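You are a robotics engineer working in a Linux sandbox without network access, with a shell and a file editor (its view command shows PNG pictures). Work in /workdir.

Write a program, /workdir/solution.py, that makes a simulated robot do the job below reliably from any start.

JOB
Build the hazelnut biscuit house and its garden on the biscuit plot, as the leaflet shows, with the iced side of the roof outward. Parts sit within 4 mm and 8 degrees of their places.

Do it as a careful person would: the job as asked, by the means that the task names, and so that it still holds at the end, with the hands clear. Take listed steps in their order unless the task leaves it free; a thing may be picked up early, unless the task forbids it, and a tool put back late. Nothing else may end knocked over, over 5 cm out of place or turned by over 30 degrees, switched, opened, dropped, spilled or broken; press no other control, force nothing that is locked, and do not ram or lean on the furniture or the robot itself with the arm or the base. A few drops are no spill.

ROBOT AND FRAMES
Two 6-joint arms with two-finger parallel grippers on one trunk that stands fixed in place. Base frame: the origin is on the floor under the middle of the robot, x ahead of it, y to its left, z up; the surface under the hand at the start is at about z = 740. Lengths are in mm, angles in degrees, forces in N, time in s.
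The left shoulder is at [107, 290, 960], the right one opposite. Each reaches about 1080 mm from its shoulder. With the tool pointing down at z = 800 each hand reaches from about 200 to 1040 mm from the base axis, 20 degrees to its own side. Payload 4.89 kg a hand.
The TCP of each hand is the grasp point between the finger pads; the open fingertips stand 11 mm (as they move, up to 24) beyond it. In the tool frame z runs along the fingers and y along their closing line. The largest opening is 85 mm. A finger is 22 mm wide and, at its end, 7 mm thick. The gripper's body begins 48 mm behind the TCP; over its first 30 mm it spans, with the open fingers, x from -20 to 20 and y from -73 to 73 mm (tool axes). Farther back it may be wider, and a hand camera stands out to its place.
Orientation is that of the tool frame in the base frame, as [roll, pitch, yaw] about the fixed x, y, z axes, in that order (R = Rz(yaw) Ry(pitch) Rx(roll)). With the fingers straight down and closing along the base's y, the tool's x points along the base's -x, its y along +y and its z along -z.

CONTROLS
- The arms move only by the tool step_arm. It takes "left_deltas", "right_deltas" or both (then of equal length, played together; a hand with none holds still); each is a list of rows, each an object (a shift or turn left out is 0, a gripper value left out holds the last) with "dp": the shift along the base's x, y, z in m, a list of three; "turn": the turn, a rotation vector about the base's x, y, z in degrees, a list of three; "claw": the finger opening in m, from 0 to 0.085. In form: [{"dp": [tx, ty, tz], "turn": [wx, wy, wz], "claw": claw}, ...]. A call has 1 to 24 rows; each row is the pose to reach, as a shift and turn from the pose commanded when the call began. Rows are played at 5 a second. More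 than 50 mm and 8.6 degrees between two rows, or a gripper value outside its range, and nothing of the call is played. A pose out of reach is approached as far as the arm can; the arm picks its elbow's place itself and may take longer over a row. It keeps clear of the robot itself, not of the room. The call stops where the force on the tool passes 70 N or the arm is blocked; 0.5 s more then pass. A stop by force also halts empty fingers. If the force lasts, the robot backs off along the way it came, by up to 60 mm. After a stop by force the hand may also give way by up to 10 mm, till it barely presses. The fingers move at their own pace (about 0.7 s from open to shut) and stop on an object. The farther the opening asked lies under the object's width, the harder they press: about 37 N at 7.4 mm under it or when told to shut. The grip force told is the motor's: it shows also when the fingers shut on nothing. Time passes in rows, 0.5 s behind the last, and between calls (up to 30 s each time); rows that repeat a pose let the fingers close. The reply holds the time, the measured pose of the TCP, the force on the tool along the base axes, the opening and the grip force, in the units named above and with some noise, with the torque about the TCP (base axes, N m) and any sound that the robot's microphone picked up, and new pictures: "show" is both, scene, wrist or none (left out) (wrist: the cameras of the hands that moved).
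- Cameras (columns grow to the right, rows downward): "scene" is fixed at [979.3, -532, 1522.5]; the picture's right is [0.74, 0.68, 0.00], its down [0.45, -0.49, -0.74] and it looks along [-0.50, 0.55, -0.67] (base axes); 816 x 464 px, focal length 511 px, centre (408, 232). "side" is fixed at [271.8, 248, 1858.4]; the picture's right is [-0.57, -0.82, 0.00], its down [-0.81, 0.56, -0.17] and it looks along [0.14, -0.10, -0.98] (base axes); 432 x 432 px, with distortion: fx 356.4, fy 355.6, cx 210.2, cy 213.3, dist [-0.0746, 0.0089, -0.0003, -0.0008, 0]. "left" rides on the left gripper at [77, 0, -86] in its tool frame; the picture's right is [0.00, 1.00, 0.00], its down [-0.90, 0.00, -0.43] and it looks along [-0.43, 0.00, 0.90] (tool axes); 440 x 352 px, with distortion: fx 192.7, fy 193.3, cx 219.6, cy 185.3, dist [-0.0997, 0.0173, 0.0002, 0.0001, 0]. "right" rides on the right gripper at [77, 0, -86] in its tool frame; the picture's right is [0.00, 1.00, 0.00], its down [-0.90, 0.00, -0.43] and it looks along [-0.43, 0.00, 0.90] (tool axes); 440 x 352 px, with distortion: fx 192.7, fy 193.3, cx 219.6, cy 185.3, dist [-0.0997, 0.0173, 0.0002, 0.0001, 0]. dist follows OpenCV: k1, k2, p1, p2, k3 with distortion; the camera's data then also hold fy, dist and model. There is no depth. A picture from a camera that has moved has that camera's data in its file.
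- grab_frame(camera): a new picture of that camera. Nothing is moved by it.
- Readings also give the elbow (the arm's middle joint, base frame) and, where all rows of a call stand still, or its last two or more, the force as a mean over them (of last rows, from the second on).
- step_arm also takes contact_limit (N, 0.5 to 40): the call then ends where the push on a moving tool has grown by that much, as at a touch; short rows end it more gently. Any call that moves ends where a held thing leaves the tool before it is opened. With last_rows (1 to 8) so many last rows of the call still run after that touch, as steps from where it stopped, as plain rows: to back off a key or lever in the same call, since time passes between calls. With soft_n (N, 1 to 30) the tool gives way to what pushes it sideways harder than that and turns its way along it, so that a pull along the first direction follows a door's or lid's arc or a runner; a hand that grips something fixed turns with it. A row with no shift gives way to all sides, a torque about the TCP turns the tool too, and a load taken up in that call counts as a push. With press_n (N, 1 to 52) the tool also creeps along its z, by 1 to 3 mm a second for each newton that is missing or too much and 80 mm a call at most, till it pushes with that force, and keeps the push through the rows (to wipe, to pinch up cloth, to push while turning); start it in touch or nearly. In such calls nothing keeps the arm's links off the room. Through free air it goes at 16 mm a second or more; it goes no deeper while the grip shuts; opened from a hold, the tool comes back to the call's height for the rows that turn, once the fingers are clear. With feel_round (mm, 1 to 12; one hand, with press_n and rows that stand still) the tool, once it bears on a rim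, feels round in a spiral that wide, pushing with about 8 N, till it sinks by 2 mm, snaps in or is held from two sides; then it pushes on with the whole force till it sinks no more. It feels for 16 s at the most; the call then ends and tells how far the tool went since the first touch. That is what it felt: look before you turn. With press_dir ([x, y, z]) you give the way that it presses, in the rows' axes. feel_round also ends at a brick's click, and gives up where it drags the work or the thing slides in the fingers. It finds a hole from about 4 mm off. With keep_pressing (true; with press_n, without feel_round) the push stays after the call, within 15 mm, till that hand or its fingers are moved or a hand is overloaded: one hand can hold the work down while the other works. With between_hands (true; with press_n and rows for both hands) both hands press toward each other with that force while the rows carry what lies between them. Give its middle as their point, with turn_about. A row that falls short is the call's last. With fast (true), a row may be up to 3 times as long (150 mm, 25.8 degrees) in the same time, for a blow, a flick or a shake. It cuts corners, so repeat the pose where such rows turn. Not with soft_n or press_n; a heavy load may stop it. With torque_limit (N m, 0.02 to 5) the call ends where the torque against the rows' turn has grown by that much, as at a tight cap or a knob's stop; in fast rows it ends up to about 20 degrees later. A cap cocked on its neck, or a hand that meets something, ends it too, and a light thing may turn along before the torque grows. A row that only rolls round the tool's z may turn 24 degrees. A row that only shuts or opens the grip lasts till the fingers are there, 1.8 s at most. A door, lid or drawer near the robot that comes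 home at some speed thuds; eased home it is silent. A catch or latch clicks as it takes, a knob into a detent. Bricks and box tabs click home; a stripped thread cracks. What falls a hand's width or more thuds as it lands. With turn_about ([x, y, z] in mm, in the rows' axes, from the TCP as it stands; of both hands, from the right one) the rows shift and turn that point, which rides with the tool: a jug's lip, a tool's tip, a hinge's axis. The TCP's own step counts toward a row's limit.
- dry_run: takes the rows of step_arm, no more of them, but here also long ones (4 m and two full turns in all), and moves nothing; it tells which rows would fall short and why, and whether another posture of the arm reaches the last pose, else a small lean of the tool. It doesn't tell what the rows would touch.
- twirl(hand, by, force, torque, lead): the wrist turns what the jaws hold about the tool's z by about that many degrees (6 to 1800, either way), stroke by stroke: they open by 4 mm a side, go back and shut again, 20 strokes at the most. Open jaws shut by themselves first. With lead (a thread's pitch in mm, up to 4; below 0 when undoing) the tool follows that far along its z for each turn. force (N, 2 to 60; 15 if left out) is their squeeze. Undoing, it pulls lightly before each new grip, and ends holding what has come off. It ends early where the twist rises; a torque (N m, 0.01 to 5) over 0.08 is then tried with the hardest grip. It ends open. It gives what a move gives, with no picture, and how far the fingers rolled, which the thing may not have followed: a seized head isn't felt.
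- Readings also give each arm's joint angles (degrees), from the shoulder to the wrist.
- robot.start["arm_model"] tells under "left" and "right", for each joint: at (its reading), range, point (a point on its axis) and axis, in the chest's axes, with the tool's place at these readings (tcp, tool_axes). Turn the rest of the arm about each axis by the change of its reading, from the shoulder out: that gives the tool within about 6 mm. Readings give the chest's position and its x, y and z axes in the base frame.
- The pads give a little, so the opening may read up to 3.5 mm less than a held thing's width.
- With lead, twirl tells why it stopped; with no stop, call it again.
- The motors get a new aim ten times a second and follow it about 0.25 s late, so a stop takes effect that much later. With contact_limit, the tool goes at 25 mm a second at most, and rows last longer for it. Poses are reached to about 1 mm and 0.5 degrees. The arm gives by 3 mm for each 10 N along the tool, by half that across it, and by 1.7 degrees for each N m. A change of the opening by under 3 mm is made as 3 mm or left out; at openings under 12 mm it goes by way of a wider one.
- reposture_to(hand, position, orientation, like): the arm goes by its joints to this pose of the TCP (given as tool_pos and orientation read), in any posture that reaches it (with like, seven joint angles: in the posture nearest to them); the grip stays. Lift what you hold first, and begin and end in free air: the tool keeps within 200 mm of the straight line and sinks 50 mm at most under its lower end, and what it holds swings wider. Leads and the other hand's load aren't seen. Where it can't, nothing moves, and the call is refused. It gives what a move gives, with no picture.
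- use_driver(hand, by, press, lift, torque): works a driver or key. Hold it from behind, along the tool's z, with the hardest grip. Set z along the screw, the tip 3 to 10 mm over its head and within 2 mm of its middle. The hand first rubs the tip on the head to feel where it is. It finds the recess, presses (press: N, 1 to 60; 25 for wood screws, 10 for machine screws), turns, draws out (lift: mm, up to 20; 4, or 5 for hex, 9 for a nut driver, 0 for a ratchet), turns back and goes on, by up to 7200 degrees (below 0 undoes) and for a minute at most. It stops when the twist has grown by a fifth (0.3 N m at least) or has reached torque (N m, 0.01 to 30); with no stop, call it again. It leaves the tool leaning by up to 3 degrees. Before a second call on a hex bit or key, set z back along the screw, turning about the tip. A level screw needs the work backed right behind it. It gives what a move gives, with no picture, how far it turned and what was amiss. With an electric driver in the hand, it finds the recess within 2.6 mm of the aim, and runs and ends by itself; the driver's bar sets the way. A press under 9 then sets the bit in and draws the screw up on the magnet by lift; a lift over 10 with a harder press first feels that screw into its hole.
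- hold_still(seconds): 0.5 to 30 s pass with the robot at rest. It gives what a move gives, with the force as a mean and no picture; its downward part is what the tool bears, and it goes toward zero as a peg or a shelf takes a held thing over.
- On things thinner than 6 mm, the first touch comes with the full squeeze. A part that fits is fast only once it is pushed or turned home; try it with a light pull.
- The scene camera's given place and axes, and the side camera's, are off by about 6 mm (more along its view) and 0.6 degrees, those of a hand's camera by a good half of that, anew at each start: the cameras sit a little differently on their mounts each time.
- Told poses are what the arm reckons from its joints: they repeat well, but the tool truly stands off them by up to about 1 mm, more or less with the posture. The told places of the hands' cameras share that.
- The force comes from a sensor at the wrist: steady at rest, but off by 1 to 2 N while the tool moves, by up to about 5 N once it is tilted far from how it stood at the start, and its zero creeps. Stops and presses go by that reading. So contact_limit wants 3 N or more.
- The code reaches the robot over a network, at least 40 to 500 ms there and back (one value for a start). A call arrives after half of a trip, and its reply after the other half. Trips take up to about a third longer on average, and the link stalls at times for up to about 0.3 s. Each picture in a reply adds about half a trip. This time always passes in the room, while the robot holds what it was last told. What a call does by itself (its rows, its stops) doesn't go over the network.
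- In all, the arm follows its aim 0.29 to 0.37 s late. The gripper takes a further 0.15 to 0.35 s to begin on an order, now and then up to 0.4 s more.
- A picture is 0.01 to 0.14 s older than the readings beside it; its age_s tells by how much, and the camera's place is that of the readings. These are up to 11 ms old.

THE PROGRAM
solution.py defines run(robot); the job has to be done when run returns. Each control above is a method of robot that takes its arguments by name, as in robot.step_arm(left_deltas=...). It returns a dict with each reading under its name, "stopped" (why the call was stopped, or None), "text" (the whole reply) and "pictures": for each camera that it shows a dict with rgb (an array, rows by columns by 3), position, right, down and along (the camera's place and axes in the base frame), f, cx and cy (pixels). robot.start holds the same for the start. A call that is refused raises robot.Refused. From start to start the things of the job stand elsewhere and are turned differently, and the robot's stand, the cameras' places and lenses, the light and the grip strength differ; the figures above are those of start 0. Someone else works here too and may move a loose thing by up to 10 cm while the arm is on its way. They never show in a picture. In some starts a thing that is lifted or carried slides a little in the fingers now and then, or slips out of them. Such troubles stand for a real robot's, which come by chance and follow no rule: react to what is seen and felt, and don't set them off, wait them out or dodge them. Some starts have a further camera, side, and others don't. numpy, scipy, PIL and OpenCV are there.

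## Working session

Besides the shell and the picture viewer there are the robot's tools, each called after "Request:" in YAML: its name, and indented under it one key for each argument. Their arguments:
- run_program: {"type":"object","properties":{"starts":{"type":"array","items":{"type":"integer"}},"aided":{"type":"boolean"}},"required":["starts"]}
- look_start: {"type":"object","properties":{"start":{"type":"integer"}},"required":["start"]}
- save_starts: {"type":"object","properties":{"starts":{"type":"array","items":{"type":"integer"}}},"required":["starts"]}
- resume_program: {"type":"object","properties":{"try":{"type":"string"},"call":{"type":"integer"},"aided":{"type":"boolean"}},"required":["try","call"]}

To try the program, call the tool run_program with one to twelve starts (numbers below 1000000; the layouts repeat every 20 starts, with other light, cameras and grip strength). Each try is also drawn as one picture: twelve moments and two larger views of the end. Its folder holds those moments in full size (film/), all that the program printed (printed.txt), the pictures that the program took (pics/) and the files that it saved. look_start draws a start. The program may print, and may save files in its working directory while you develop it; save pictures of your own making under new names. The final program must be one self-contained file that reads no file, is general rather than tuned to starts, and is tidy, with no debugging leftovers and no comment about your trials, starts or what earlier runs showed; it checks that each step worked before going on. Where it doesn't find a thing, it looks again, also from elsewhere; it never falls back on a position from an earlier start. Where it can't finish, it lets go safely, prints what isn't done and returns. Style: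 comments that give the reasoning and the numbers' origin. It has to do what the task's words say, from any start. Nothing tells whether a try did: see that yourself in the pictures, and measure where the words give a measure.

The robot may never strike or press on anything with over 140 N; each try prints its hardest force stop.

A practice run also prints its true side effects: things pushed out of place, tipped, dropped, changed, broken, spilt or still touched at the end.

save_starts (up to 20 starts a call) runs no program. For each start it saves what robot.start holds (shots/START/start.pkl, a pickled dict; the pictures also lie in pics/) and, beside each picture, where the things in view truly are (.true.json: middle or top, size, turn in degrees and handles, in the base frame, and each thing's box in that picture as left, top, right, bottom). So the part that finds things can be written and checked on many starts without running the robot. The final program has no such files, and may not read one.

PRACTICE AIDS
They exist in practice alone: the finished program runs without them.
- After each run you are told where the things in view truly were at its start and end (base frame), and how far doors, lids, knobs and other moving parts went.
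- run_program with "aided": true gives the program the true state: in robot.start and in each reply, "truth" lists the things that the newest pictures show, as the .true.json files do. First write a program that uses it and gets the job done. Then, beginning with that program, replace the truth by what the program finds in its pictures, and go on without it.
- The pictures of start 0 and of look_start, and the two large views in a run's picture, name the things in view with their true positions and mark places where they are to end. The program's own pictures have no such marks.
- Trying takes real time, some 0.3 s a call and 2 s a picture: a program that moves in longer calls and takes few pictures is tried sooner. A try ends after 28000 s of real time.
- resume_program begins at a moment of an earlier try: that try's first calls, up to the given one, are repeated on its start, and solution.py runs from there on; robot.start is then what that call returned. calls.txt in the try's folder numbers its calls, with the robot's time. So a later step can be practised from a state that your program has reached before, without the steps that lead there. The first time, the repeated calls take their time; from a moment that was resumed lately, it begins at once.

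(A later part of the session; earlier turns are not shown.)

```bash
cd /workdir/dev/parts; cat 50_plan.py 60_scene.py
```

```text
# ----------------------------------------------------------------------------- keeping clear

@functools.lru_cache(64)
def gripper_points(opening):
    """Points on the edges of the hand's boxes, about 9 mm apart."""
    points = []
    for least, most in gripper_boxes(opening):
        axes = [np.linspace(a, b, int((b - a) / 9) + 2) for a, b in zip(least, most)]
        lattice = grid(*axes)
        points.append(lattice[((lattice == least) | (lattice == most)).sum(1) >= 2])
    return np.vstack(points)


class Obstacles:
    """What stands on the table, for testing poses and for planning ways over it."""

    CELL = 3.0
    CORNER = np.array([0.0, -900.0])

    def __init__(self, bodies, table, boards):
        self.bodies, self.table, self.boards = bodies, table, boards
        self.far = boards[:, 0].max() + 25
        self.points = np.vstack([carry(b.pose, b.shape.points) for b in bodies])

    def leaflet_gap(self, points):
        """The leaflet stands somewhere beyond x = `far`; it leans back 30 degrees and is 270 mm tall."""
        height = points[..., 2] - self.table
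        return np.maximum((self.far - points[..., 0]) * 0.866 + height / 2, height - 270)

    def clearance(self, tool, opening):
        """The least gap between the hand and anything else, up to 20 mm; below 0 they overlap."""
        boxes = gripper_boxes(opening)
        corners = carry(tool, np.vstack([grid(*zip(*corners)) for corners in boxes]))
        gap = min(20.0, corners[:, 2].min() - self.table, self.leaflet_gap(corners).min() + 10)
        local = carry(inverse(tool), self.points)
        local = local[(abs(local - (22, 0, -62)) < (100, 90, 108)).all(1)]
        if len(local):
            outside = np.maximum(boxes[:, :1] - local, local - boxes[:, 1:])
            gap = min(gap, (np.linalg.norm(np.maximum(outside, 0), axis=2) + np.minimum(outside.max(2), 0)).min())
        for body in self.bodies:
            if np.linalg.norm(body.centre - tool[:3, 3]) < body.shape.radius + 130:
                gap = min(gap, body.distance(corners).min())
        return float(gap)

    def arm_clear(self, links):
        # A wall may stand 150 mm to the side of the racks.
        wrist = links[-8:, 1]
        if (self.leaflet_gap(links).min() < 55 or wrist.max() > self.boards[:, 1].max() + 120
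                or wrist.min() < self.boards[:, 1].min() - 160):
            return False
        low = links[links[:, 2] < self.points[:, 2].max() + 65]
        return not len(low) or (low[:, 2].min() > self.table + 70
                                and np.linalg.norm(low[:, None] - self.points[::3], axis=2).min() > 65)

    def cells(self, points):
        index = ((points[..., :2] - self.CORNER) / self.CELL).astype(int)
        return np.clip(index[..., 0], 0, 399), np.clip(index[..., 1], 0, 599)

    def heights(self, margin):
        """The height of the highest thing within a margin of each place."""
        beyond = self.CORNER[0] + np.arange(400) * self.CELL - self.far
        heights = np.tile(self.table + np.clip(beyond * 1.73, 0, 270)[:, None], 600).astype(np.float32)
        points = np.vstack([self.points] + [carry(b.pose, b.shape.core) for b in self.bodies])
        for body in self.bodies:
            if body.shape.radius > 150:             # boards: their points lie too far apart to cover them
                top = carry(body.pose, np.c_[body.shape.loops[0], np.full(4, body.shape.high)] @ body.shape.axes.T)
                if np.ptp(top[:, 2]) < 5:
                    cv2.fillConvexPoly(heights, np.c_[self.cells(top)[::-1]].astype(np.int32), float(top[:, 2].max()))
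        np.maximum.at(heights, self.cells(points), points[:, 2])
        size = 2 * round(margin / self.CELL) + 1
        return cv2.dilate(heights, cv2.getStructuringElement(cv2.MORPH_ELLIPSE, (size, size)))

    def over(self, stances, cloud, heights, gap):
        """The stances raised till a cloud of tool points clears the heights, climbing 1 in 1 at most."""
        poses = stance_poses(stances)
        points = cloud @ np.swapaxes(poses[:, :3, :3], 1, 2) + poses[:, None, :3, 3]
        need = stances[:, 2] + np.maximum((heights[self.cells(points)] + gap - points[..., 2]).max(1), 0)
        steps = np.diff(stances, axis=0)
        run = np.append(0, np.cumsum(np.linalg.norm(steps[:, :2], axis=1) + np.linalg.norm(steps[:, 3:], axis=1) / 2))
        raised = stances.copy()
        raised[:, 2] = (need[None] - abs(run[:, None] - run[None])).max(1)
        return raised, points + (raised - stances)[:, None, :3]

    def free_way(self, start, goal, opening):
        """A way for an empty hand: straight, and 20 mm over everything."""
        count = int(np.linalg.norm(goal[:2] - start[:2]) / 8 + np.linalg.norm(goal[3:] - start[3:]) / 4) + 2
        raised, _ = self.over(np.linspace(start, goal, count), gripper_points(opening), self.heights(15), 20)
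        return np.vstack([start, raised, goal])

    def hazards(self):
        """For each place, how bad it is if a part falls there: among others, or near the table's edge."""
        inside = np.zeros((400, 600), np.uint8)
        cv2.fillConvexPoly(inside, cv2.convexHull(np.c_[self.cells(self.boards)[::-1]].astype(np.int32)), 1)
        edge = np.exp(-cv2.distanceTransform(inside, cv2.DIST_L2, 3) * self.CELL / 25)
        return 2.0 * (self.heights(24) > self.table + 32) + 4 * edge

    def low_way(self, hand, pose):
        """A way for a hand with a part: short and low, over the boards and not over other parts.

        A part that slips then only topples where it can be picked up again.  It goes just so
        high that it leaves the fingers before it lands, lest it be dragged along.
        """
        start, goal = hand.stance(), hand.stance(pose)
        own = thinned(carry(hand.load.pose, hand.load.shape.points), 150)
        cloud = np.vstack([own + (0, 0, max(hand.depth - 10, 3)), gripper_points(hand.opening)])
        heights, hazard = self.heights(8), self.hazards()

        def way(corners, turning, count):
            run = np.append(0, np.cumsum(np.linalg.norm(np.diff(corners, axis=0), axis=1) + 1e-3))
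            share = np.linspace(0, 1, count)
            turned = np.clip((share - turning[0]) / (turning[1] - turning[0]), 0, 1)
            stances = start + turned[:, None] * (goal - start)
            stances[:, :2] = np.array([np.interp(share * run[-1], run, c) for c in corners.T]).T
            stances[1:-1, 2] = self.table
            return self.over(stances, cloud, heights, 15)

        def cost(choice):
            stances, points = way(*choice, 36)
            steps, points = np.diff(stances, axis=0), points[1:, :len(own)]
            time = np.maximum(np.linalg.norm(steps[:, :3], axis=1), 4 * np.linalg.norm(steps[:, 3:], axis=1))
            risk = 1 + (points[..., 2].min(1) - self.table) / 40 + hazard[self.cells(points)].mean(1)
            return time @ risk + (stances[0, 2] - start[2] + stances[-1, 2] - goal[2]) * risk.max()

        lane = unit(stance_poses(start)[0, :2, 0])
        lane *= np.sign(lane @ (goal - start)[:2])
        exits = [start[:2] + lane * length for length in (0, 70, 140, 210)]
        entries = [goal[:2]] + [goal[:2] + offset for radius in (80, 170) for offset in ring(0, 0, radius, 8)]
        ways = [np.array([start[:2], a, b, goal[:2]]) for a in exits for b in entries]
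        ways = sorted(ways, key=lambda corners: cost((corners, (0.3, 0.9))))[:7] + ways[:1]
        for choice in sorted(itertools.product(ways, [(0, 1), (0.3, 0.9), (0.2, 0.6), (0.5, 1), (0, 0.4)]), key=cost):
            stances = way(*choice, 140)[0]
            if hand.strain(*stance_poses(stances[::10])) < 6:
                return np.vstack([start, stances, goal])
        raise Trouble("there is no way within reach")


# ----------------------------------------------------------------------------- grasps

SHUT_TIP = fingertip(7)
GAPE = 14.0                                 # how much wider than a part the jaws come down on it
RODS = {"post": 12.0, "roll": 12.0, "chimney": 18.0}


class Grasp:
    """A hold on a part: `pose` is the tool's pose in the part's frame, `approach` its way in, in the tool's."""

    def __init__(self, pose, width, merit, gape=GAPE, approach=(0, 0, 1)):
        self.pose, self.width, self.merit, self.approach = pose, width, merit, np.array(approach, float)
        self.open = min(width + gape, 85.0)

    def turned(self, turning):
        return Grasp(turning @ self.pose, self.width, self.merit, self.open - self.width, self.approach)

    def backed(self, tool, by):
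        return tool @ shift(*(-by * self.approach))

    def stand_off(self, kind):
        """How far back along the approach the open fingers are clear of the part."""
        points = carry(inverse(self.pose), SHAPES[kind].points)
        corners = grid([-11, 11], [0], [fingertip(self.width)])
        return (corners @ self.approach).max() - (points[abs(points[:, 0]) < 45] @ self.approach).min() + 8


def from_top(level, offset=0.0, lean=0.0):
    """The tool pose that pinches a standing part by its faces, with the tips at a level."""
    return shift(offset, 0, level) @ turn(y=lean) @ DOWN @ shift(z=-SHUT_TIP)


# Levels of the fingertips on each part, the deepest and so the firmest first.
TIP_LEVELS = {"wall": (28, 35, 42), "doorway gable": (80, 87, 94), "window gable": (80, 87, 94),
              "door": (12, 19, 26), "foot": (8, 15), "crown": (49, 52), "fence": (6, 12), "post": (12, 20, 28),
              "chimney": (88, 95, 102)}


def placing_grasps(step):
    """The holds by which a part can be put in its place."""
    kind, width = step.kind, RODS.get(step.kind, 7.0)
    if kind == "roll":                              # the tips must stay over the roof's edges
        return [Grasp(turn(y=-90) @ from_top(-4, offset), width, -abs(offset) / 8) for offset in (0, -18, 18, -36, 36)]
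    if kind == "roof":                              # only one face is iced, so the camera's side is a choice
        return [Grasp(from_top(48.5 - (30 if step.release is step.place else 16)) @ turn(z=flip), width, 0)
                for flip in (0, 180)]
    return [Grasp(from_top(level, offset, lean), width, -rank - abs(lean) / 6 - abs(offset) / 8)
            for rank, level in enumerate(TIP_LEVELS[kind])
            for offset in ((0, -18, 18) if kind == "wall" else (0,))
            for lean in ((0, -12, 12, -22, 22) if kind == "door" else (0, -12, 12))]


# Opposite edges, as (x, z, x, z), by which a part that lies flat can be pinched, then how much
# wider the jaws may open there and how they may tilt.  Gables and roofs are wider than the jaws:
# they are taken with a finger in the doorway, or with its corner in the window or the peg holes.
TILTS = (0, -30, 30)
EDGE_PAIRS = {
    "wall": [(17, -9, 17, 65, 11, TILTS), (46, 0, 46, 65, GAPE, TILTS)],
    "doorway gable": [(14, 16, 64, 16, 12, TILTS)],
    "window gable": [(0, 0, 0, 54.5, 8, TILTS[1:])],
    "roof": [(-41.6, 0, 41.6, 0, 1.8, TILTS[1:])],
    "door": [(-14, z, 14, z, GAPE, TILTS) for z in (8, 18)],
    "foot": [(-26, 1.5, 26, 1.5, GAPE, TILTS)],
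    "crown": [(-26, 1.5, 26, 1.5, GAPE, TILTS)],
    "fence": [(-30, 12, 30, 12, GAPE, TILTS), (19, -9, 19, 32, GAPE, TILTS)],
    "post": [(-6, z, 6, z, GAPE, TILTS) for z in (2, -3)],
    "roll": [(-6, z, 6, z, GAPE, TILTS) for z in (-50, 50)],
    "chimney": [(-9, z, 9, z, GAPE, TILTS) for z in (56, 35, 5)]}


@functools.lru_cache(None)
def rescue_grasps(kind):
    """Holds on a fallen part, from which the other hand can take it over."""
    thickness, grasps = RODS.get(kind, 7.0), []
    for x1, z1, x2, z2, gape, tilts in EDGE_PAIRS[kind]:
        a, b = np.array([x1, 0, z1], float), np.array([x2, 0, z2], float)
        width = np.linalg.norm(b - a)
        for face, camera, tilt, spare in itertools.product((1, -1), (1, -1), tilts, (1, -2)):
            if spare < 0 and 0 not in tilts:
                continue
            y, z = camera * unit(b - a), np.array([0, -face, 0.0])
            level = frame((a + b) / 2 + z * (thickness / 2 - spare), np.c_[np.cross(y, z), y, z])
            # Tilted by 30 degrees, a finger dips in with a corner 5.5 mm under its tip's middle, 6 mm aside.
            tips = level @ shift(tilt / 5, 0, -5.5 * bool(tilt)) @ turn(y=tilt)
            grasps.append(Grasp(tips @ shift(z=-fingertip(width)), width, -abs(tilt) / 15 - spare / 3, gape,
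                                turn(y=tilt)[2, :3]))
    flat = grid(span(70, 2), [0], span(130, 2))
    flat = flat[SHAPES[kind].distance(flat) < 0]
    for angle, offset, depth in itertools.product(range(0, 360, 15), (0, -15, 15, -30, 30), (24, 14)):
        base = frame(flat.mean(0)) @ turn(y=angle)
        x, _, z = carry(inverse(base), flat).T
        z = z[abs(x - offset) < 11]
        if len(z) and 4 * np.sum(z > z.max() - depth) > 150:            # square millimetres between the pads
            grasps += [Grasp(base @ from_top(z.max() - depth, offset) @ turn(z=flip), thickness,
                             depth / 10 - abs(offset) / 12 - 2) for flip in (0, 180)]
    return grasps


def symmetries(body):
    """The turns that leave a part as it was."""
    if body.kind == "roof":
        return [np.eye(4), turn(y=180)]
    if body.kind == "roll":
        return [turn(z=angle) @ flip for angle in range(0, 360, 90) for flip in (np.eye(4), turn(180))]
    return [turn(z=angle) for angle in range(0, 360, {"post": 45, "chimney": 90}.get(body.kind, 180))]


# ----------------------------------------------------------------------------- the leaflet's steps

class Step:
    """A part's place on the plot, and how it gets there.

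    It goes in along `way_out`, first touching `entry` mm from `release`, where it is let go.
    """

    def __init__(self, name, kind, place, entry=9.0, way_out=(0, 0, 1), release=None):
        self.name, self.kind, self.place, self.entry = name, kind, place, entry
        self.way_out = unit(np.array(way_out, float))
        self.release = place if release is None else release
        self.slack = 4.5 if kind == "roof" else 7.0         # how far the jaws open to let go

    def after(self, built):
        """The step as it has to be done once these others are built.

        The second roof panel has no room for a finger under its top edge.  It is set on the pegs
        with that edge 15 mm up (9.5 degrees about the gables' eave corners) and then let down.
        """
        if self.kind != "roof" or not any(step.kind == "roof" for step in built):
            return self
        tipped = self.place @ shift(0, -3.5, -39.1) @ turn(-9.5) @ shift(0, 3.5, 40.3)
        return Step(self.name, self.kind, self.place, 6.0, self.way_out, tipped)


def sits(body, place):
    """Whether a part is at its place; the job allows 4 mm and 8 degrees."""
    _, face, axis = (body.pose[:3, :3] * place[:3, :3]).sum(0)
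    face = 1.0 if body.kind in RODS else face if body.kind == "roof" else abs(face)
    axis = abs(axis) if body.kind in ("roof", "roll", "chimney") else axis
    return (min(face, axis) > np.cos(np.radians(7.5))
            and np.linalg.norm(body.centre - carry(place, body.shape.centre)) < 3.7)


def roof_step(name, side):
    """A roof panel lies on the gables' 45 degree edges, its iced face (+y) outward."""
    place = shift(side * 35.5, 15, 84.5) @ turn(z=-90 * side) @ turn(45) @ shift(y=3.5)
    return Step(name, "roof", place, 12.0, (side, 0, 1))


LENGTHWISE = turn(z=90)
STEPS = [
    Step("left wall", "wall", shift(-48, 15) @ LENGTHWISE), Step("right wall", "wall", shift(48, 15) @ LENGTHWISE),
    Step("doorway gable", "doorway gable", shift(0, -31), 65), Step("window gable", "window gable", shift(0, 61), 65),
    Step("door", "door", shift(-20, -51) @ LENGTHWISE),
    roof_step("left roof panel", -1), roof_step("right roof panel", 1),
    Step("ridge roll", "roll", shift(0, 15, 126) @ turn(90), 0, release=shift(0, 15, 129) @ turn(90)),
    Step("chimney", "chimney", shift(32, 100)),
    Step("left fir foot", "foot", shift(-112, 60)), Step("right fir foot", "foot", shift(112, 60)),
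    Step("left fir crown", "crown", shift(-112, 60) @ LENGTHWISE, 46),
    Step("right fir crown", "crown", shift(112, 60) @ LENGTHWISE, 46),
    Step("left side fence", "fence", shift(-132, -35) @ LENGTHWISE),
    Step("right side fence", "fence", shift(132, -35) @ LENGTHWISE),
    Step("left front fence", "fence", shift(-85, -100)), Step("right front fence", "fence", shift(85, -100)),
    Step("left gate post", "post", shift(-26, -100)), Step("right gate post", "post", shift(26, -100))]


# ----------------------------------------------------------------------------- the table as it is believed to be

TABLE = 740.0
RACK_FLOOR = TABLE + 8
PLOT_TOP = TABLE + 20                       # board and biscuit are 10 mm each


class Scene:
    """The plot with what is built on it, the racks, and the parts still to be used."""

    def __init__(self):
        self.plot = None
        self.built = {}                     # step: the part's pose in the plot's frame
        self.racks = [None] * len(RACKS)
        self.packed = [[part(kind, pose) for kind, pose in parts] for parts, _ in RACKS]   # in the racks' frames
        self.loose = []                     # parts that are in no rack and in no place
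        self.lost = []                      # parts to be searched for, as they were last believed to be

    def ground(self):
        return [Body("plot", BISCUIT, self.plot), Body("board", BOARD, self.plot)]

    def house(self):
        return [part(step.kind, self.plot @ pose) for step, pose in self.built.items()]

    def stock(self, index):
        return [body.at(self.racks[index] @ body.pose) for body in self.packed[index]]

    def wood(self, index):
        return [Body("rack", shape, self.racks[index]) for shape in RACKS[index][1]]

    def spares(self):
        found = [index for index, pose in enumerate(self.racks) if pose is not None]
        return [body for index in found for body in self.stock(index)] + self.loose

    def bodies(self, without=()):
        found = [index for index, pose in enumerate(self.racks) if pose is not None]
        bodies = self.spares() + [body for index in found for body in self.wood(index)]
        if self.plot is not None:
            bodies += self.ground() + self.house()
        return [a for a in bodies if not any(a.shape is b.shape and np.allclose(a.pose, b.pose) for b in without)]

    def obstacles(self, without=()):
        return self.among(self.bodies(without))

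    def among(self, bodies):
        return Obstacles(bodies, TABLE, self.boards())

    def rack_of(self, body):
        """The index of the rack that holds a spare part and its entry there, or (None, None)."""
        for index, pose in enumerate(self.racks):
            for entry in self.packed[index] if pose is not None else []:
                if entry.kind == body.kind and np.allclose(pose @ entry.pose, body.pose):
                    return index, entry
        return None, None

    def take(self, body):
        index, entry = self.rack_of(body)
        if entry is not None:
            self.packed[index].remove(entry)
        elif body in self.loose:
            self.loose.remove(body)

    def mislay(self, body):
        self.take(body)
        self.lost.append(body)

    def boards(self):
        """The corners of the plot and the racks."""
        boards = self.ground()[1:] + [self.wood(index)[0] for index in range(len(RACKS))]
        return np.vstack([carry(b.pose, np.c_[b.shape.loops[0], np.zeros(4)]) for b in boards])


def icing(views, roof, others):
    """Above 0 if a roof panel's +y face is the iced one, below 0 if not, 0 if neither face is seen.

    The wavy lines cover a fifth to a third of the iced face; the other has only a few specks.
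    """
    evidence = 0.0
    for side in (1, -1):
        flat = grid(span(60, 1.5), span(42, 1.5))
        flat = flat[SHAPES["roof"].outline_distance(flat) < -4]
        points = carry(roof.pose, np.c_[flat[:, 0], np.full(len(flat), 3.6 * side), flat[:, 1]])
        light = []
        for view in views:
            sight = points - view.pose[:3, 3]
            depth, pixels = np.linalg.norm(sight, axis=1), view.project(points)
            seen = (unit(sight) @ roof.pose[:3, 1] * side < -0.25) & (lookup(view.clear, pixels) > 0.9)
            for lift in (0, 5):             # with a margin, lest a neighbour's edge count as icing
                rays = unit(sight - (0, 0, lift))
                seen &= first_hits(others, view.pose[:3, 3], rays)[0] > depth
            light.append(lookup(view.hues()[2], pixels[seen]))
        light = np.concatenate(light)
        if len(light) > 500:
            evidence += side * np.clip(np.mean(light > np.percentile(light, 25) + 0.5) - 0.1, -0.1, 0.15)
    return evidence
```

```bash
cd /workdir/dev/parts; cat 65_search.py 70_move.py 75_look.py
```

```text
# ----------------------------------------------------------------------------- searching for a fallen part

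class Votes:
    """What the views say, for each cell of the space about a place, on whether a part is there.

    A view votes for a cell that it sees in the part's colour, and more strongly against one
    that it sees in another.  It abstains where a known thing hides the cell or has that colour.
    """

    CELL = 2.0

    def __init__(self, views, kind, known, place, reach):
        colour, known = SHAPES[kind].colour, pieces(known)
        axes = [place[0] + span(reach, self.CELL), place[1] + span(reach, self.CELL),
                TABLE + np.arange(-3, 190, self.CELL)]
        self.cells, self.size = grid(*axes).astype(np.float32), np.array([len(axis) for axis in axes])
        alike = np.array([body.shape.colour == colour for body in known] + [False])
        total, voters = np.zeros((2, len(self.cells)), np.float32)
        for view in views:
            depth, index = view.trace(known)
            like = view.likeness(colour)
            if kind == "post":
                like = np.maximum(like, view.likeness(BALL.colour))
            expected = cv2.resize(cv2.dilate(alike[index].astype(np.float32), np.ones((3, 3))), like.shape[::-1])
            vote = np.clip(4 * like - 2, -2, 1 - expected) * view.clear
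            pixels = view.project(self.cells)
            nearer = (np.linalg.norm(self.cells - view.pose[:3, 3], axis=1)
                      < lookup(np.minimum(depth, 1e4).astype(np.float32), pixels / 2) + 1)
            total += nearer * lookup(vote.astype(np.float32), pixels)
            voters += nearer * lookup(view.clear, pixels)
        self.votes = total / np.maximum(voters, 2.5)
        self.votes[self.cells[:, 2] < TABLE] = -2
        for body in known:
            near = np.flatnonzero((abs(self.cells - body.centre) < body.shape.radius).all(1) & (self.votes > -1))
            self.votes[near[body.distance(self.cells[near]) < -1]] = -2

    def at(self, points):
        index = np.clip(np.round((points - self.cells[0]) / self.CELL).astype(int), 0, self.size - 1)
        return self.votes[(index[..., 0] * self.size[1] + index[..., 1]) * self.size[2] + index[..., 2]]

    def guesses(self, kind, count=5):
        """Poses that put a part in the cells voted for, and its surroundings not, the best first.

        A crowd of random poses, most of them flat, is thinned out while each is jiggled ever less.
        """
        shape, random = SHAPES[kind], np.random.default_rng(0)
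        flat = grid(span(78, 2), [0], span(134, 2))
        distance = shape.distance(flat)
        middle = flat[distance < 0].mean(0)
        inside = thinned(flat[distance < -1], 90) - middle
        outside = thinned(flat[(distance > 3) & (distance < 8)], 70) - middle

        def scores(places, spins):
            axes = np.swapaxes(spins.as_matrix(), 1, 2)
            return (self.at(inside @ axes + places[:, None]).mean(1)
                    - np.maximum(self.at(outside @ axes + places[:, None]), 0).mean(1))

        seeds = np.argsort(-self.votes)[:max(np.sum(self.votes > 0.4), 500)]
        total = 40000
        angles = random.uniform(0, 360, (total, 3))
        level = random.random(total) < 0.6
        angles[level, 0] = 90 * random.choice([-1, 1], level.sum()) + random.normal(0, 8, level.sum())
        angles[level, 1] = random.normal(0, 8, level.sum())
        spins = Rotation.from_euler("xyz", angles, degrees=True)
        places = self.cells[random.choice(seeds, total)] - spins.apply(random.choice(inside, total))
        score = scores(places, spins)
        for crowd, size in zip(np.geomspace(4000, 300, 70).astype(int), np.geomspace(8, 0.8, 70)):
            keep = np.argsort(-score)[:crowd]
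            places, spins, score = places[keep], spins[keep], score[keep]
            steps = random.normal(0, size, (crowd, 6)) * (random.random((crowd, 6)) < 0.5)
            new_places = places + steps[:, :3]
            new_spins = spins * Rotation.from_rotvec(steps[:, 3:] / (0.7 * shape.radius))
            new_score = scores(new_places, new_spins)
            better = new_score > score
            places = np.where(better[:, None], new_places, places)
            spins = Rotation.from_quat(np.where(better[:, None], new_spins.as_quat(), spins.as_quat()))
            score = np.maximum(score, new_score)
        guesses = []
        for k in np.argsort(-score):
            body = part(kind, frame(places[k], spins[k].as_matrix()) @ shift(*-middle))
            if all(other.distance(carry(body.pose, shape.points)).max() > 6 for other, _ in guesses):
                guesses.append((body, score[k]))
        return guesses[:count]


def match(views, body, known):
    """Fits a part that may lie anyhow."""
    round_about_z = body.kind in ("post", "roll")
    return Fit(views, [body], known).refine((4, 4, 4, 6, 6, 0 if round_about_z else 6), (4, 3, 2, 1.5))


def worth(fit):
    """The length of outline that has an edge, less half of that which has none."""
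    return fit.seen * (1.5 * fit.support - 0.5)


def search(views, kind, known, place, reach, hints=()):
    """The best fit of a part within reach of a place."""
    guesses = [body for body, _ in Votes(views, kind, known, place, reach).guesses(kind)]
    best = max((match(views, body, known) for body in [*hints, *guesses]), key=worth)
    centre = frame(SHAPES[kind].centre)
    flips = [part(kind, best.pose @ centre @ turn(*spin) @ inverse(centre)) for spin in ((180, 0, 0), (0, 180, 0))]
    return max([best] + [match(views, body, known) for body in flips], key=worth)


def settled(body, obstacles):
    """A fallen part let down onto what lies under it: the boards' heights are known better than seen."""
    if body.kind in ("post", "roll"):               # of its many poses, the one with y upmost
        up = body.pose[2, :3]
        body = body.at(body.pose @ turn(z=np.degrees(np.arctan2(-up[0], up[1]))))
    points = carry(body.pose, np.vstack([body.shape.points, body.shape.core]))
    need = obstacles.heights(0)[obstacles.cells(points)] - points[:, 2]
    arms, need = (points - body.centre)[abs(need) < 6], need[abs(need) < 6]
    if not len(need):
        return body
    tilts = grid(span(4, 0.25), span(4, 0.25))
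    rise = (need - np.radians(tilts) @ np.array([arms[:, 1], -arms[:, 0]])).max(1)
    best = np.argmin(rise + 0.1 * np.linalg.norm(tilts, axis=1))
    if abs(rise[best]) > 3.5 or np.ptp(points[:, 2]) > 45:
        return body
    return body.at(moved(frame(body.centre), (0, 0, rise[best]), (*tilts[best], 0)) @ shift(*-body.centre) @ body.pose)


# ----------------------------------------------------------------------------- both arms together

LINK_RADIUS = 55.0


class Arms:
    def __init__(self, robot):
        readings = dict(robot.start)
        self.robot, self.scene = robot, Scene()
        self.hands = [Hand(robot, side, readings) for side in ("right", "left")]

    def other(self, hand):
        return self.hands[hand is self.hands[0]]

    def way(self, hand, pose, claw=None):
        """A way for an empty hand over all that stands on the table; None if the other one is in it."""
        other, opening = self.other(hand), max(hand.opening, claw or 0)
        way = self.scene.obstacles().free_way(hand.stance(), hand.stance(pose), opening)
        if other.load is not None:
            poses, near = paced(way, 100), self.scene.among(other.bodies())
            least = min(8.0, near.clearance(hand.pose, opening) - 1)
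            if min(near.clearance(pose, opening) for pose in poses) < least or not hand.gets_through(poses):
                return None
        return way

    def travel(self, hand, pose, claw=None):
        way = self.way(hand, pose, claw)
        if way is None:
            raise Trouble("one arm is in the other's way")
        hand.along(way, 200, claw)

    def park(self, hand):
        pose = stance_poses([350, 430 * hand.sign, TABLE + 360, 0, 0, 0])[0]
        if hand.load is None and np.linalg.norm(between(hand.pose, pose)[0]) > 20:
            self.travel(hand, pose, 85)

    def bring(self, hand, pose):
        self.park(self.other(hand))
        hand.along(self.scene.obstacles().low_way(hand, pose), 120)

    def back_off(self, hand):
        """Draws an empty hand back along its fingers and up, away from whatever lies about them."""
        if hand.pose[2, 3] < TABLE + 220:
            back = hand.pose @ shift(z=-45)
            hand.straight(*(pose for pose in (back, moved(back, (0, 0, 40))) if hand.solve(pose) is not None), speed=60)

    def usable(self, hand, pose, opening, obstacles, gap):
        joints = hand.solve(pose)
        return (joints is not None and obstacles.clearance(pose, opening) >= gap
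                and obstacles.arm_clear(hand.links(joints)))

    def apart(self, hand, pose, other_pose):
        """The least gap that two tool poses leave between an arm and the other arm or its gripper."""
        joints = hand.solve(pose), self.other(hand).solve(other_pose)
        if joints[0] is None or joints[1] is None:
            return -1.0
        links = hand.links(joints[0]), self.other(hand).links(joints[1])
        grippers = [carry(tool, gripper_points(40)[::5]) for tool in (pose, other_pose)]
        return min(cdist(*links).min() - LINK_RADIUS, cdist(links[0], grippers[1]).min(),
                   cdist(links[1], grippers[0]).min()) - LINK_RADIUS


# ----------------------------------------------------------------------------- looking

class Eyes(Arms):
    def views(self, hand, poses, claw=None):
        """Pictures from those of the poses that the hand can take, each raised if need be."""
        self.park(self.other(hand))
        obstacles, views = self.scene.obstacles(), []
        for pose in poses:
            for raised in (moved(pose, (0, 0, lift)) for lift in (0, 15, 30, 50, 80)):
                if self.usable(hand, raised, claw or hand.opening, obstacles, 12):
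                    way = self.way(hand, raised, claw)
                    if way is not None:
                        hand.along(way, 200, claw)
                        views.append(hand.view())
                        break
        return views

    def look_about(self, target, distance, lean, bearing=0):
        """Pictures of a place from above and from four sides, by the hand that has more of them in reach."""
        obstacles, poses = self.scene.obstacles(), {hand: [] for hand in self.hands}
        for hand, spin in itertools.product(self.hands, [(0, 0)] + arc(0, 0, lean, bearing + np.arange(0, 360, 90))):
            options = (viewpoint(target, distance + more, heading, share * np.array(spin))
                       for share, more in ((1, 0), (1, 60), (0.6, 30)) for heading in (0, -50, 50, -100, 100))
            poses[hand] += itertools.islice(
                (pose for pose in options if self.usable(hand, pose, 85, obstacles, 19) and hand.strain(pose) < 4), 1)
        hand = max(self.hands, key=lambda hand: len(poses[hand]) + hand.sign * target[1] / 1000)
        return self.views(hand, poses[hand], 85)

    def close_views(self, hand, tool, claw):
        """Pictures from either side of a tool pose, and from further spots till there are two."""
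        side = 1 if carry(inverse(tool), hand.pose[:3, 3])[1] > 0 else -1
        views = []
        for x, y, z in ((-35, 45, -60), (-35, -45, -60), (-35, 0, -70), (-35, 90, -80), (-35, -90, -80), (0, 0, -120)):
            if len(views) < 2:
                views += self.views(hand, [tool @ shift(x, side * y, z)], claw)
        return views

    def survey(self):
        """Finds the plot and the racks, first in the start's pictures, then in others from high up."""
        scene = self.scene
        views = [hand.view(self.robot.start["pictures"][hand.side]) for hand in self.hands]
        for ahead, bearing in ((520, 0), (680, 35), (None, -35)):
            scene.plot, _ = locate(views, [Body("plot", BISCUIT, np.eye(4))], plot_pattern(), PLOT_TOP)
            scene.racks = [locate(views, parts, parts_pattern(parts), RACK_FLOOR)[0] for parts in scene.packed]
            try:
                for index in (1, 0):
                    self.calibrate(self.hands[index])
                    self.survey_rack(index, bearing)
                return
            except Trouble as trouble:
                if ahead is None:
                    raise
                print(f"Looking again: {trouble}.")
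            views = [view for hand in self.hands for view in self.views(
                hand, stance_poses([(ahead, hand.sign * y, TABLE + 350, 0, 0, 0) for y in (70, 330)]), 85)]

    def calibrate(self, hand):
        """Finds how the camera sits on a hand, from views of the plot at several headings and leans."""
        scene = self.scene
        poses = [viewpoint(scene.plot[:3, 3], *pose) for pose in (
            (270, -90, (0, 0)), (260, -45, (-20, 0)), (260, 0, (0, -20)), (210, 0, (0, 0)),
            (260, 45, (20, 0)), (270, 90, (0, 0)))]
        views = self.views(hand, poses)
        plot = scene.ground()[:1]
        fit = Fit(views, plot, scene.bodies(plot), scene.plot)
        fit.refine((9, 9, 0, 0, 0, 5), (8, 5, 3, 2, 1.5), mount=(4, 4, 4, 0.6, 0.6, 0.6))
        if len(views) < 3 or fit.support < 0.7:
            raise Trouble("the plot is not clearly seen")
        hand.mount = hand.mount @ nudge(fit.step[6:])
        scene.plot = levelled(fit.pose, PLOT_TOP)

    def fit_rack(self, views, index):
        scene = self.scene
        stock = scene.stock(index)
        fit = Fit(views, stock, scene.bodies(stock), scene.racks[index])
        return fit.search(span(12, 2), span(12, 2), [0], [0], [0], span(3, 1)).refine((3, 3, 1.5, 0, 0, 1))

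    def survey_rack(self, index, bearing):
        """Measures a rack with the hand on its side, and sees which way the roof panels face."""
        scene = self.scene
        rack = scene.racks[index]
        across = (turn(z=bearing) @ rack)[:2, 1]
        views = self.views(self.hands[index], [viewpoint(carry(rack, (0, 0, 40)), 250, 0, lean * across)
                                               for lean in (-26, 26)])
        fit = self.fit_rack(views, index) if views else None
        if fit is None or fit.support < 0.35:
            raise Trouble("a rack is not clearly seen")
        scene.racks[index] = levelled(fit.change() @ rack, RACK_FLOOR)
        for entry, roof in zip(scene.packed[index], scene.stock(index)):
            if roof.kind == "roof" and icing(views, roof, scene.bodies([roof])) < 0:
                entry.pose = entry.pose @ turn(z=180)

    def rack_has_moved(self, index):
        """Seeks a rack round its place, since someone may have shifted it."""
        scene, old = self.scene, self.scene.racks[index]
        views = self.look_about(old[:3, 3], 300, 25)
        pattern = parts_pattern(scene.packed[index])
        if not views or not pattern:
            return False
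        before = self.fit_rack(views, index)
        scene.racks[index], _ = locate(views, scene.packed[index], pattern, RACK_FLOOR, old)
        after = self.fit_rack(views, index)
        if after.support > max(before.support + 0.15, 0.5):
            scene.racks[index] = levelled(after.change() @ scene.racks[index], RACK_FLOOR)
        else:
            scene.racks[index] = levelled(before.change() @ old, RACK_FLOOR) if before.support > 0.5 else old
        return np.linalg.norm((scene.racks[index] - old)[:3, 3]) > 3

    def sight_plot(self, views, screens=()):
        """Takes the plot's pose as these views have it, since the arms' reckonings differ by a millimetre or two."""
        scene = self.scene
        plot = scene.ground()[:1]
        fit = Fit(views, plot, scene.bodies(plot) + list(screens), scene.plot)
        fit.refine((3, 3, 1, 0.15, 0.15, 1), (5, 3, 2, 1.5))
        if fit.seen > 40 and fit.support >= 0.5:
            scene.plot = levelled(fit.pose, PLOT_TOP)
        return fit.seen <= 40 or fit.support >= 0.5

    def seek_plot(self):
        scene = self.scene
        for distance, bearing in ((300, 0), (370, 45)):
            old, views = scene.plot, self.look_about(scene.plot[:3, 3], distance, 22, bearing)
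            if self.sight_plot(views):
                return
            scene.plot, _ = locate(views, [Body("plot", BISCUIT, np.eye(4))], plot_pattern(), PLOT_TOP, old)
            if self.sight_plot(views):
                return
            scene.plot = old
        raise Trouble("the plot is not found")

    def fit_spare(self, views, body, screens=()):
        """The fit of a spare part near the pose that it is believed to have."""
        others = self.scene.bodies([body]) + list(screens)
        if self.scene.rack_of(body)[0] is None:
            fit = Fit(views, [body], others)
            fit.search(span(9, 1.5), span(1.5, 1.5), span(9, 1.5), span(8, 8), span(4, 4), [0])
            return fit.refine((3, 3, 3, 4, 4, 0 if body.kind in ("post", "roll") else 4))
        if body.kind == "roll":
            fit = Fit(views, [body], others)
            return fit.search(span(4, 1), span(4, 1), span(6, 2), [0], [0], [0]).refine((1.5, 1.5, 3, 1, 1, 0))
        fit = Fit(views, [body], others, body.pose @ shift(z=np.min(body.shape.points[:, 2])))
        if body.kind in RODS:
            return fit.search(span(5, 1), span(5, 1), [0], [0], [0], [0]).refine((2, 2, 1, 1, 1, 1))
        # A panel stands upright between its rails or leans on one of them.
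        fit.search(span(6, 1), span(4, 1), [0], [-16, -13, -10, 0, 10, 13, 16], [0], [0])
        return fit.refine((3, 2, 1, 3 if fit.step[3] else 0.5, 0.5, 0.7))

    def review(self, views, newest=None):
        """Counts those built parts as lost that the views do not show at their places."""
        scene = self.scene
        for step, body in zip(list(scene.built), scene.house()):
            fit = Fit(views, [body], scene.bodies([body]))
            if step is newest:                      # it may have stuck on its way in
                out = step.way_out @ step.place[:3, :3] * (step.entry + 1.5)
                fit.search(*(np.linspace(0, far, int(abs(far) / 1.5) + 1) for far in out), [0], [0], [0])
            fit.refine((2, 2, 2, 2, 2, 0 if body.kind in ("post", "roll") else 2))
            if step is newest:
                amiss = fit.seen < 15 or fit.support < 0.45 or not sits(body.at(fit.pose), body.pose)
            else:
                amiss = fit.seen > 40 and fit.support < 0.25
            if amiss:
                print(f"The {step.name} is not seen at its place.")
                del scene.built[step]
                scene.lost.append(body)

    def find(self, body, rounds):
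        """Searches for a lost part round its last place, and at later rounds further off."""
        scene = self.scene
        places = [body.centre[:2]] + [body.centre[:2] + offset for offset in ring(0, 0, 230, 6)] * (rounds > 0)
        for place in places:
            views = self.look_about((*place, PLOT_TOP), 270, 30, 45 * rounds)
            if len(views) < 3:
                continue
            self.sight_plot(views)
            fit = search(views, body.kind, scene.bodies(), place, 170, [body])
            if fit.support < 0.35:
                continue
            seen = body.at(fit.pose)
            views += self.look_about(seen.centre, 180, 35, 45 * rounds + 45)
            fit = search(views, body.kind, scene.bodies(), seen.centre, 100, [body, seen])
            if fit.support > 0.45 and fit.seen > 60:
                return self.accept(views, body, body.at(fit.pose))
        raise Trouble(f"the {body.kind} is not found")

    def accept(self, views, lost, seen):
        """Takes a part that has been found into the scene: as built if it sits at a place of its kind."""
        scene = self.scene
        if seen.kind == "roof" and icing(views, seen, scene.bodies()) < 0:
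            seen = seen.at(seen.pose @ turn(z=180))
        scene.lost.remove(lost)
        for step in STEPS:
            if step.kind == seen.kind and step not in scene.built and sits(seen, scene.plot @ step.place):
                scene.built[step] = step.place
                return
        scene.loose.append(settled(seen, scene.obstacles()))

    def lookout(self, hand):
        """The other hand's way to a pose from which it sees the held part well, or None."""
        watcher, load = self.other(hand), hand.held
        obstacles, screens = self.scene.obstacles(), self.scene.bodies() + hand.bodies()[1:]
        points = carry(load.pose, thinned(load.shape.points, 60))
        options = []
        for distance, lean, bearing in itertools.product((210, 270, 330), (30, 44, 58), ring(0, 0, 1, 18)):
            lean = lean * np.array(bearing)
            eye = carry(viewpoint(load.centre, distance, 0, lean), CAMERA[:3, 3])
            sight = points - eye
            seen = np.mean(first_hits(screens, eye, unit(sight))[0] > np.linalg.norm(sight, axis=1) - 1)
            facing = abs(unit(load.centre - eye) @ load.pose[:3, 1])
            options.append((seen * facing * (250 / distance) ** 0.5, distance, lean))
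        for _, distance, lean in sorted(options, key=lambda option: -option[0]):
            for heading in (0, -45, 45, -90, 90):
                pose = viewpoint(load.centre, distance, heading, lean)
                if self.apart(watcher, pose, hand.pose) > 45 and self.usable(watcher, pose, 85, obstacles, 19):
                    way = self.way(watcher, pose)
                    if way is not None:
                        return way
        return None

    def watch(self, hand):
        """Measures with the other hand's camera how a panel has slid and turned between the pads."""
        scene, watcher = self.scene, self.other(hand)
        if np.linalg.norm(carry(watcher.pose, CAMERA[:3, 3]) - hand.held.centre) > 360:
            way = self.lookout(hand)
            if way is None:
                return False
            watcher.along(way, 250)
        view, plot = watcher.view(), scene.ground()[:1]
        # The two arms disagree by a millimetre or so; the plot is the mark that they share.
        fit = Fit([view], plot, scene.bodies(plot) + hand.bodies())
        fit.refine((0,) * 6, mount=(1.5, 1.5, 1.5, 0.2, 0.2, 0.2))
        view.mount = view.mount @ nudge(fit.step[6:])
        load, *gripper = hand.bodies()
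        fit = Fit([view], [load], scene.bodies() + gripper, hand.pose @ shift(z=SHUT_TIP - 12))
        fit.search(span(8, 2), [0], np.arange(-12, hand.depth, 1.5), [0], span(24, 3), [0])
        fit.refine((2, 0.3, 3, 0.3, 3, 0.3))
        if fit.support < 0.6 or fit.seen < 20:
            return False
        hand.load.pose = inverse(hand.pose) @ fit.pose
        return True
```

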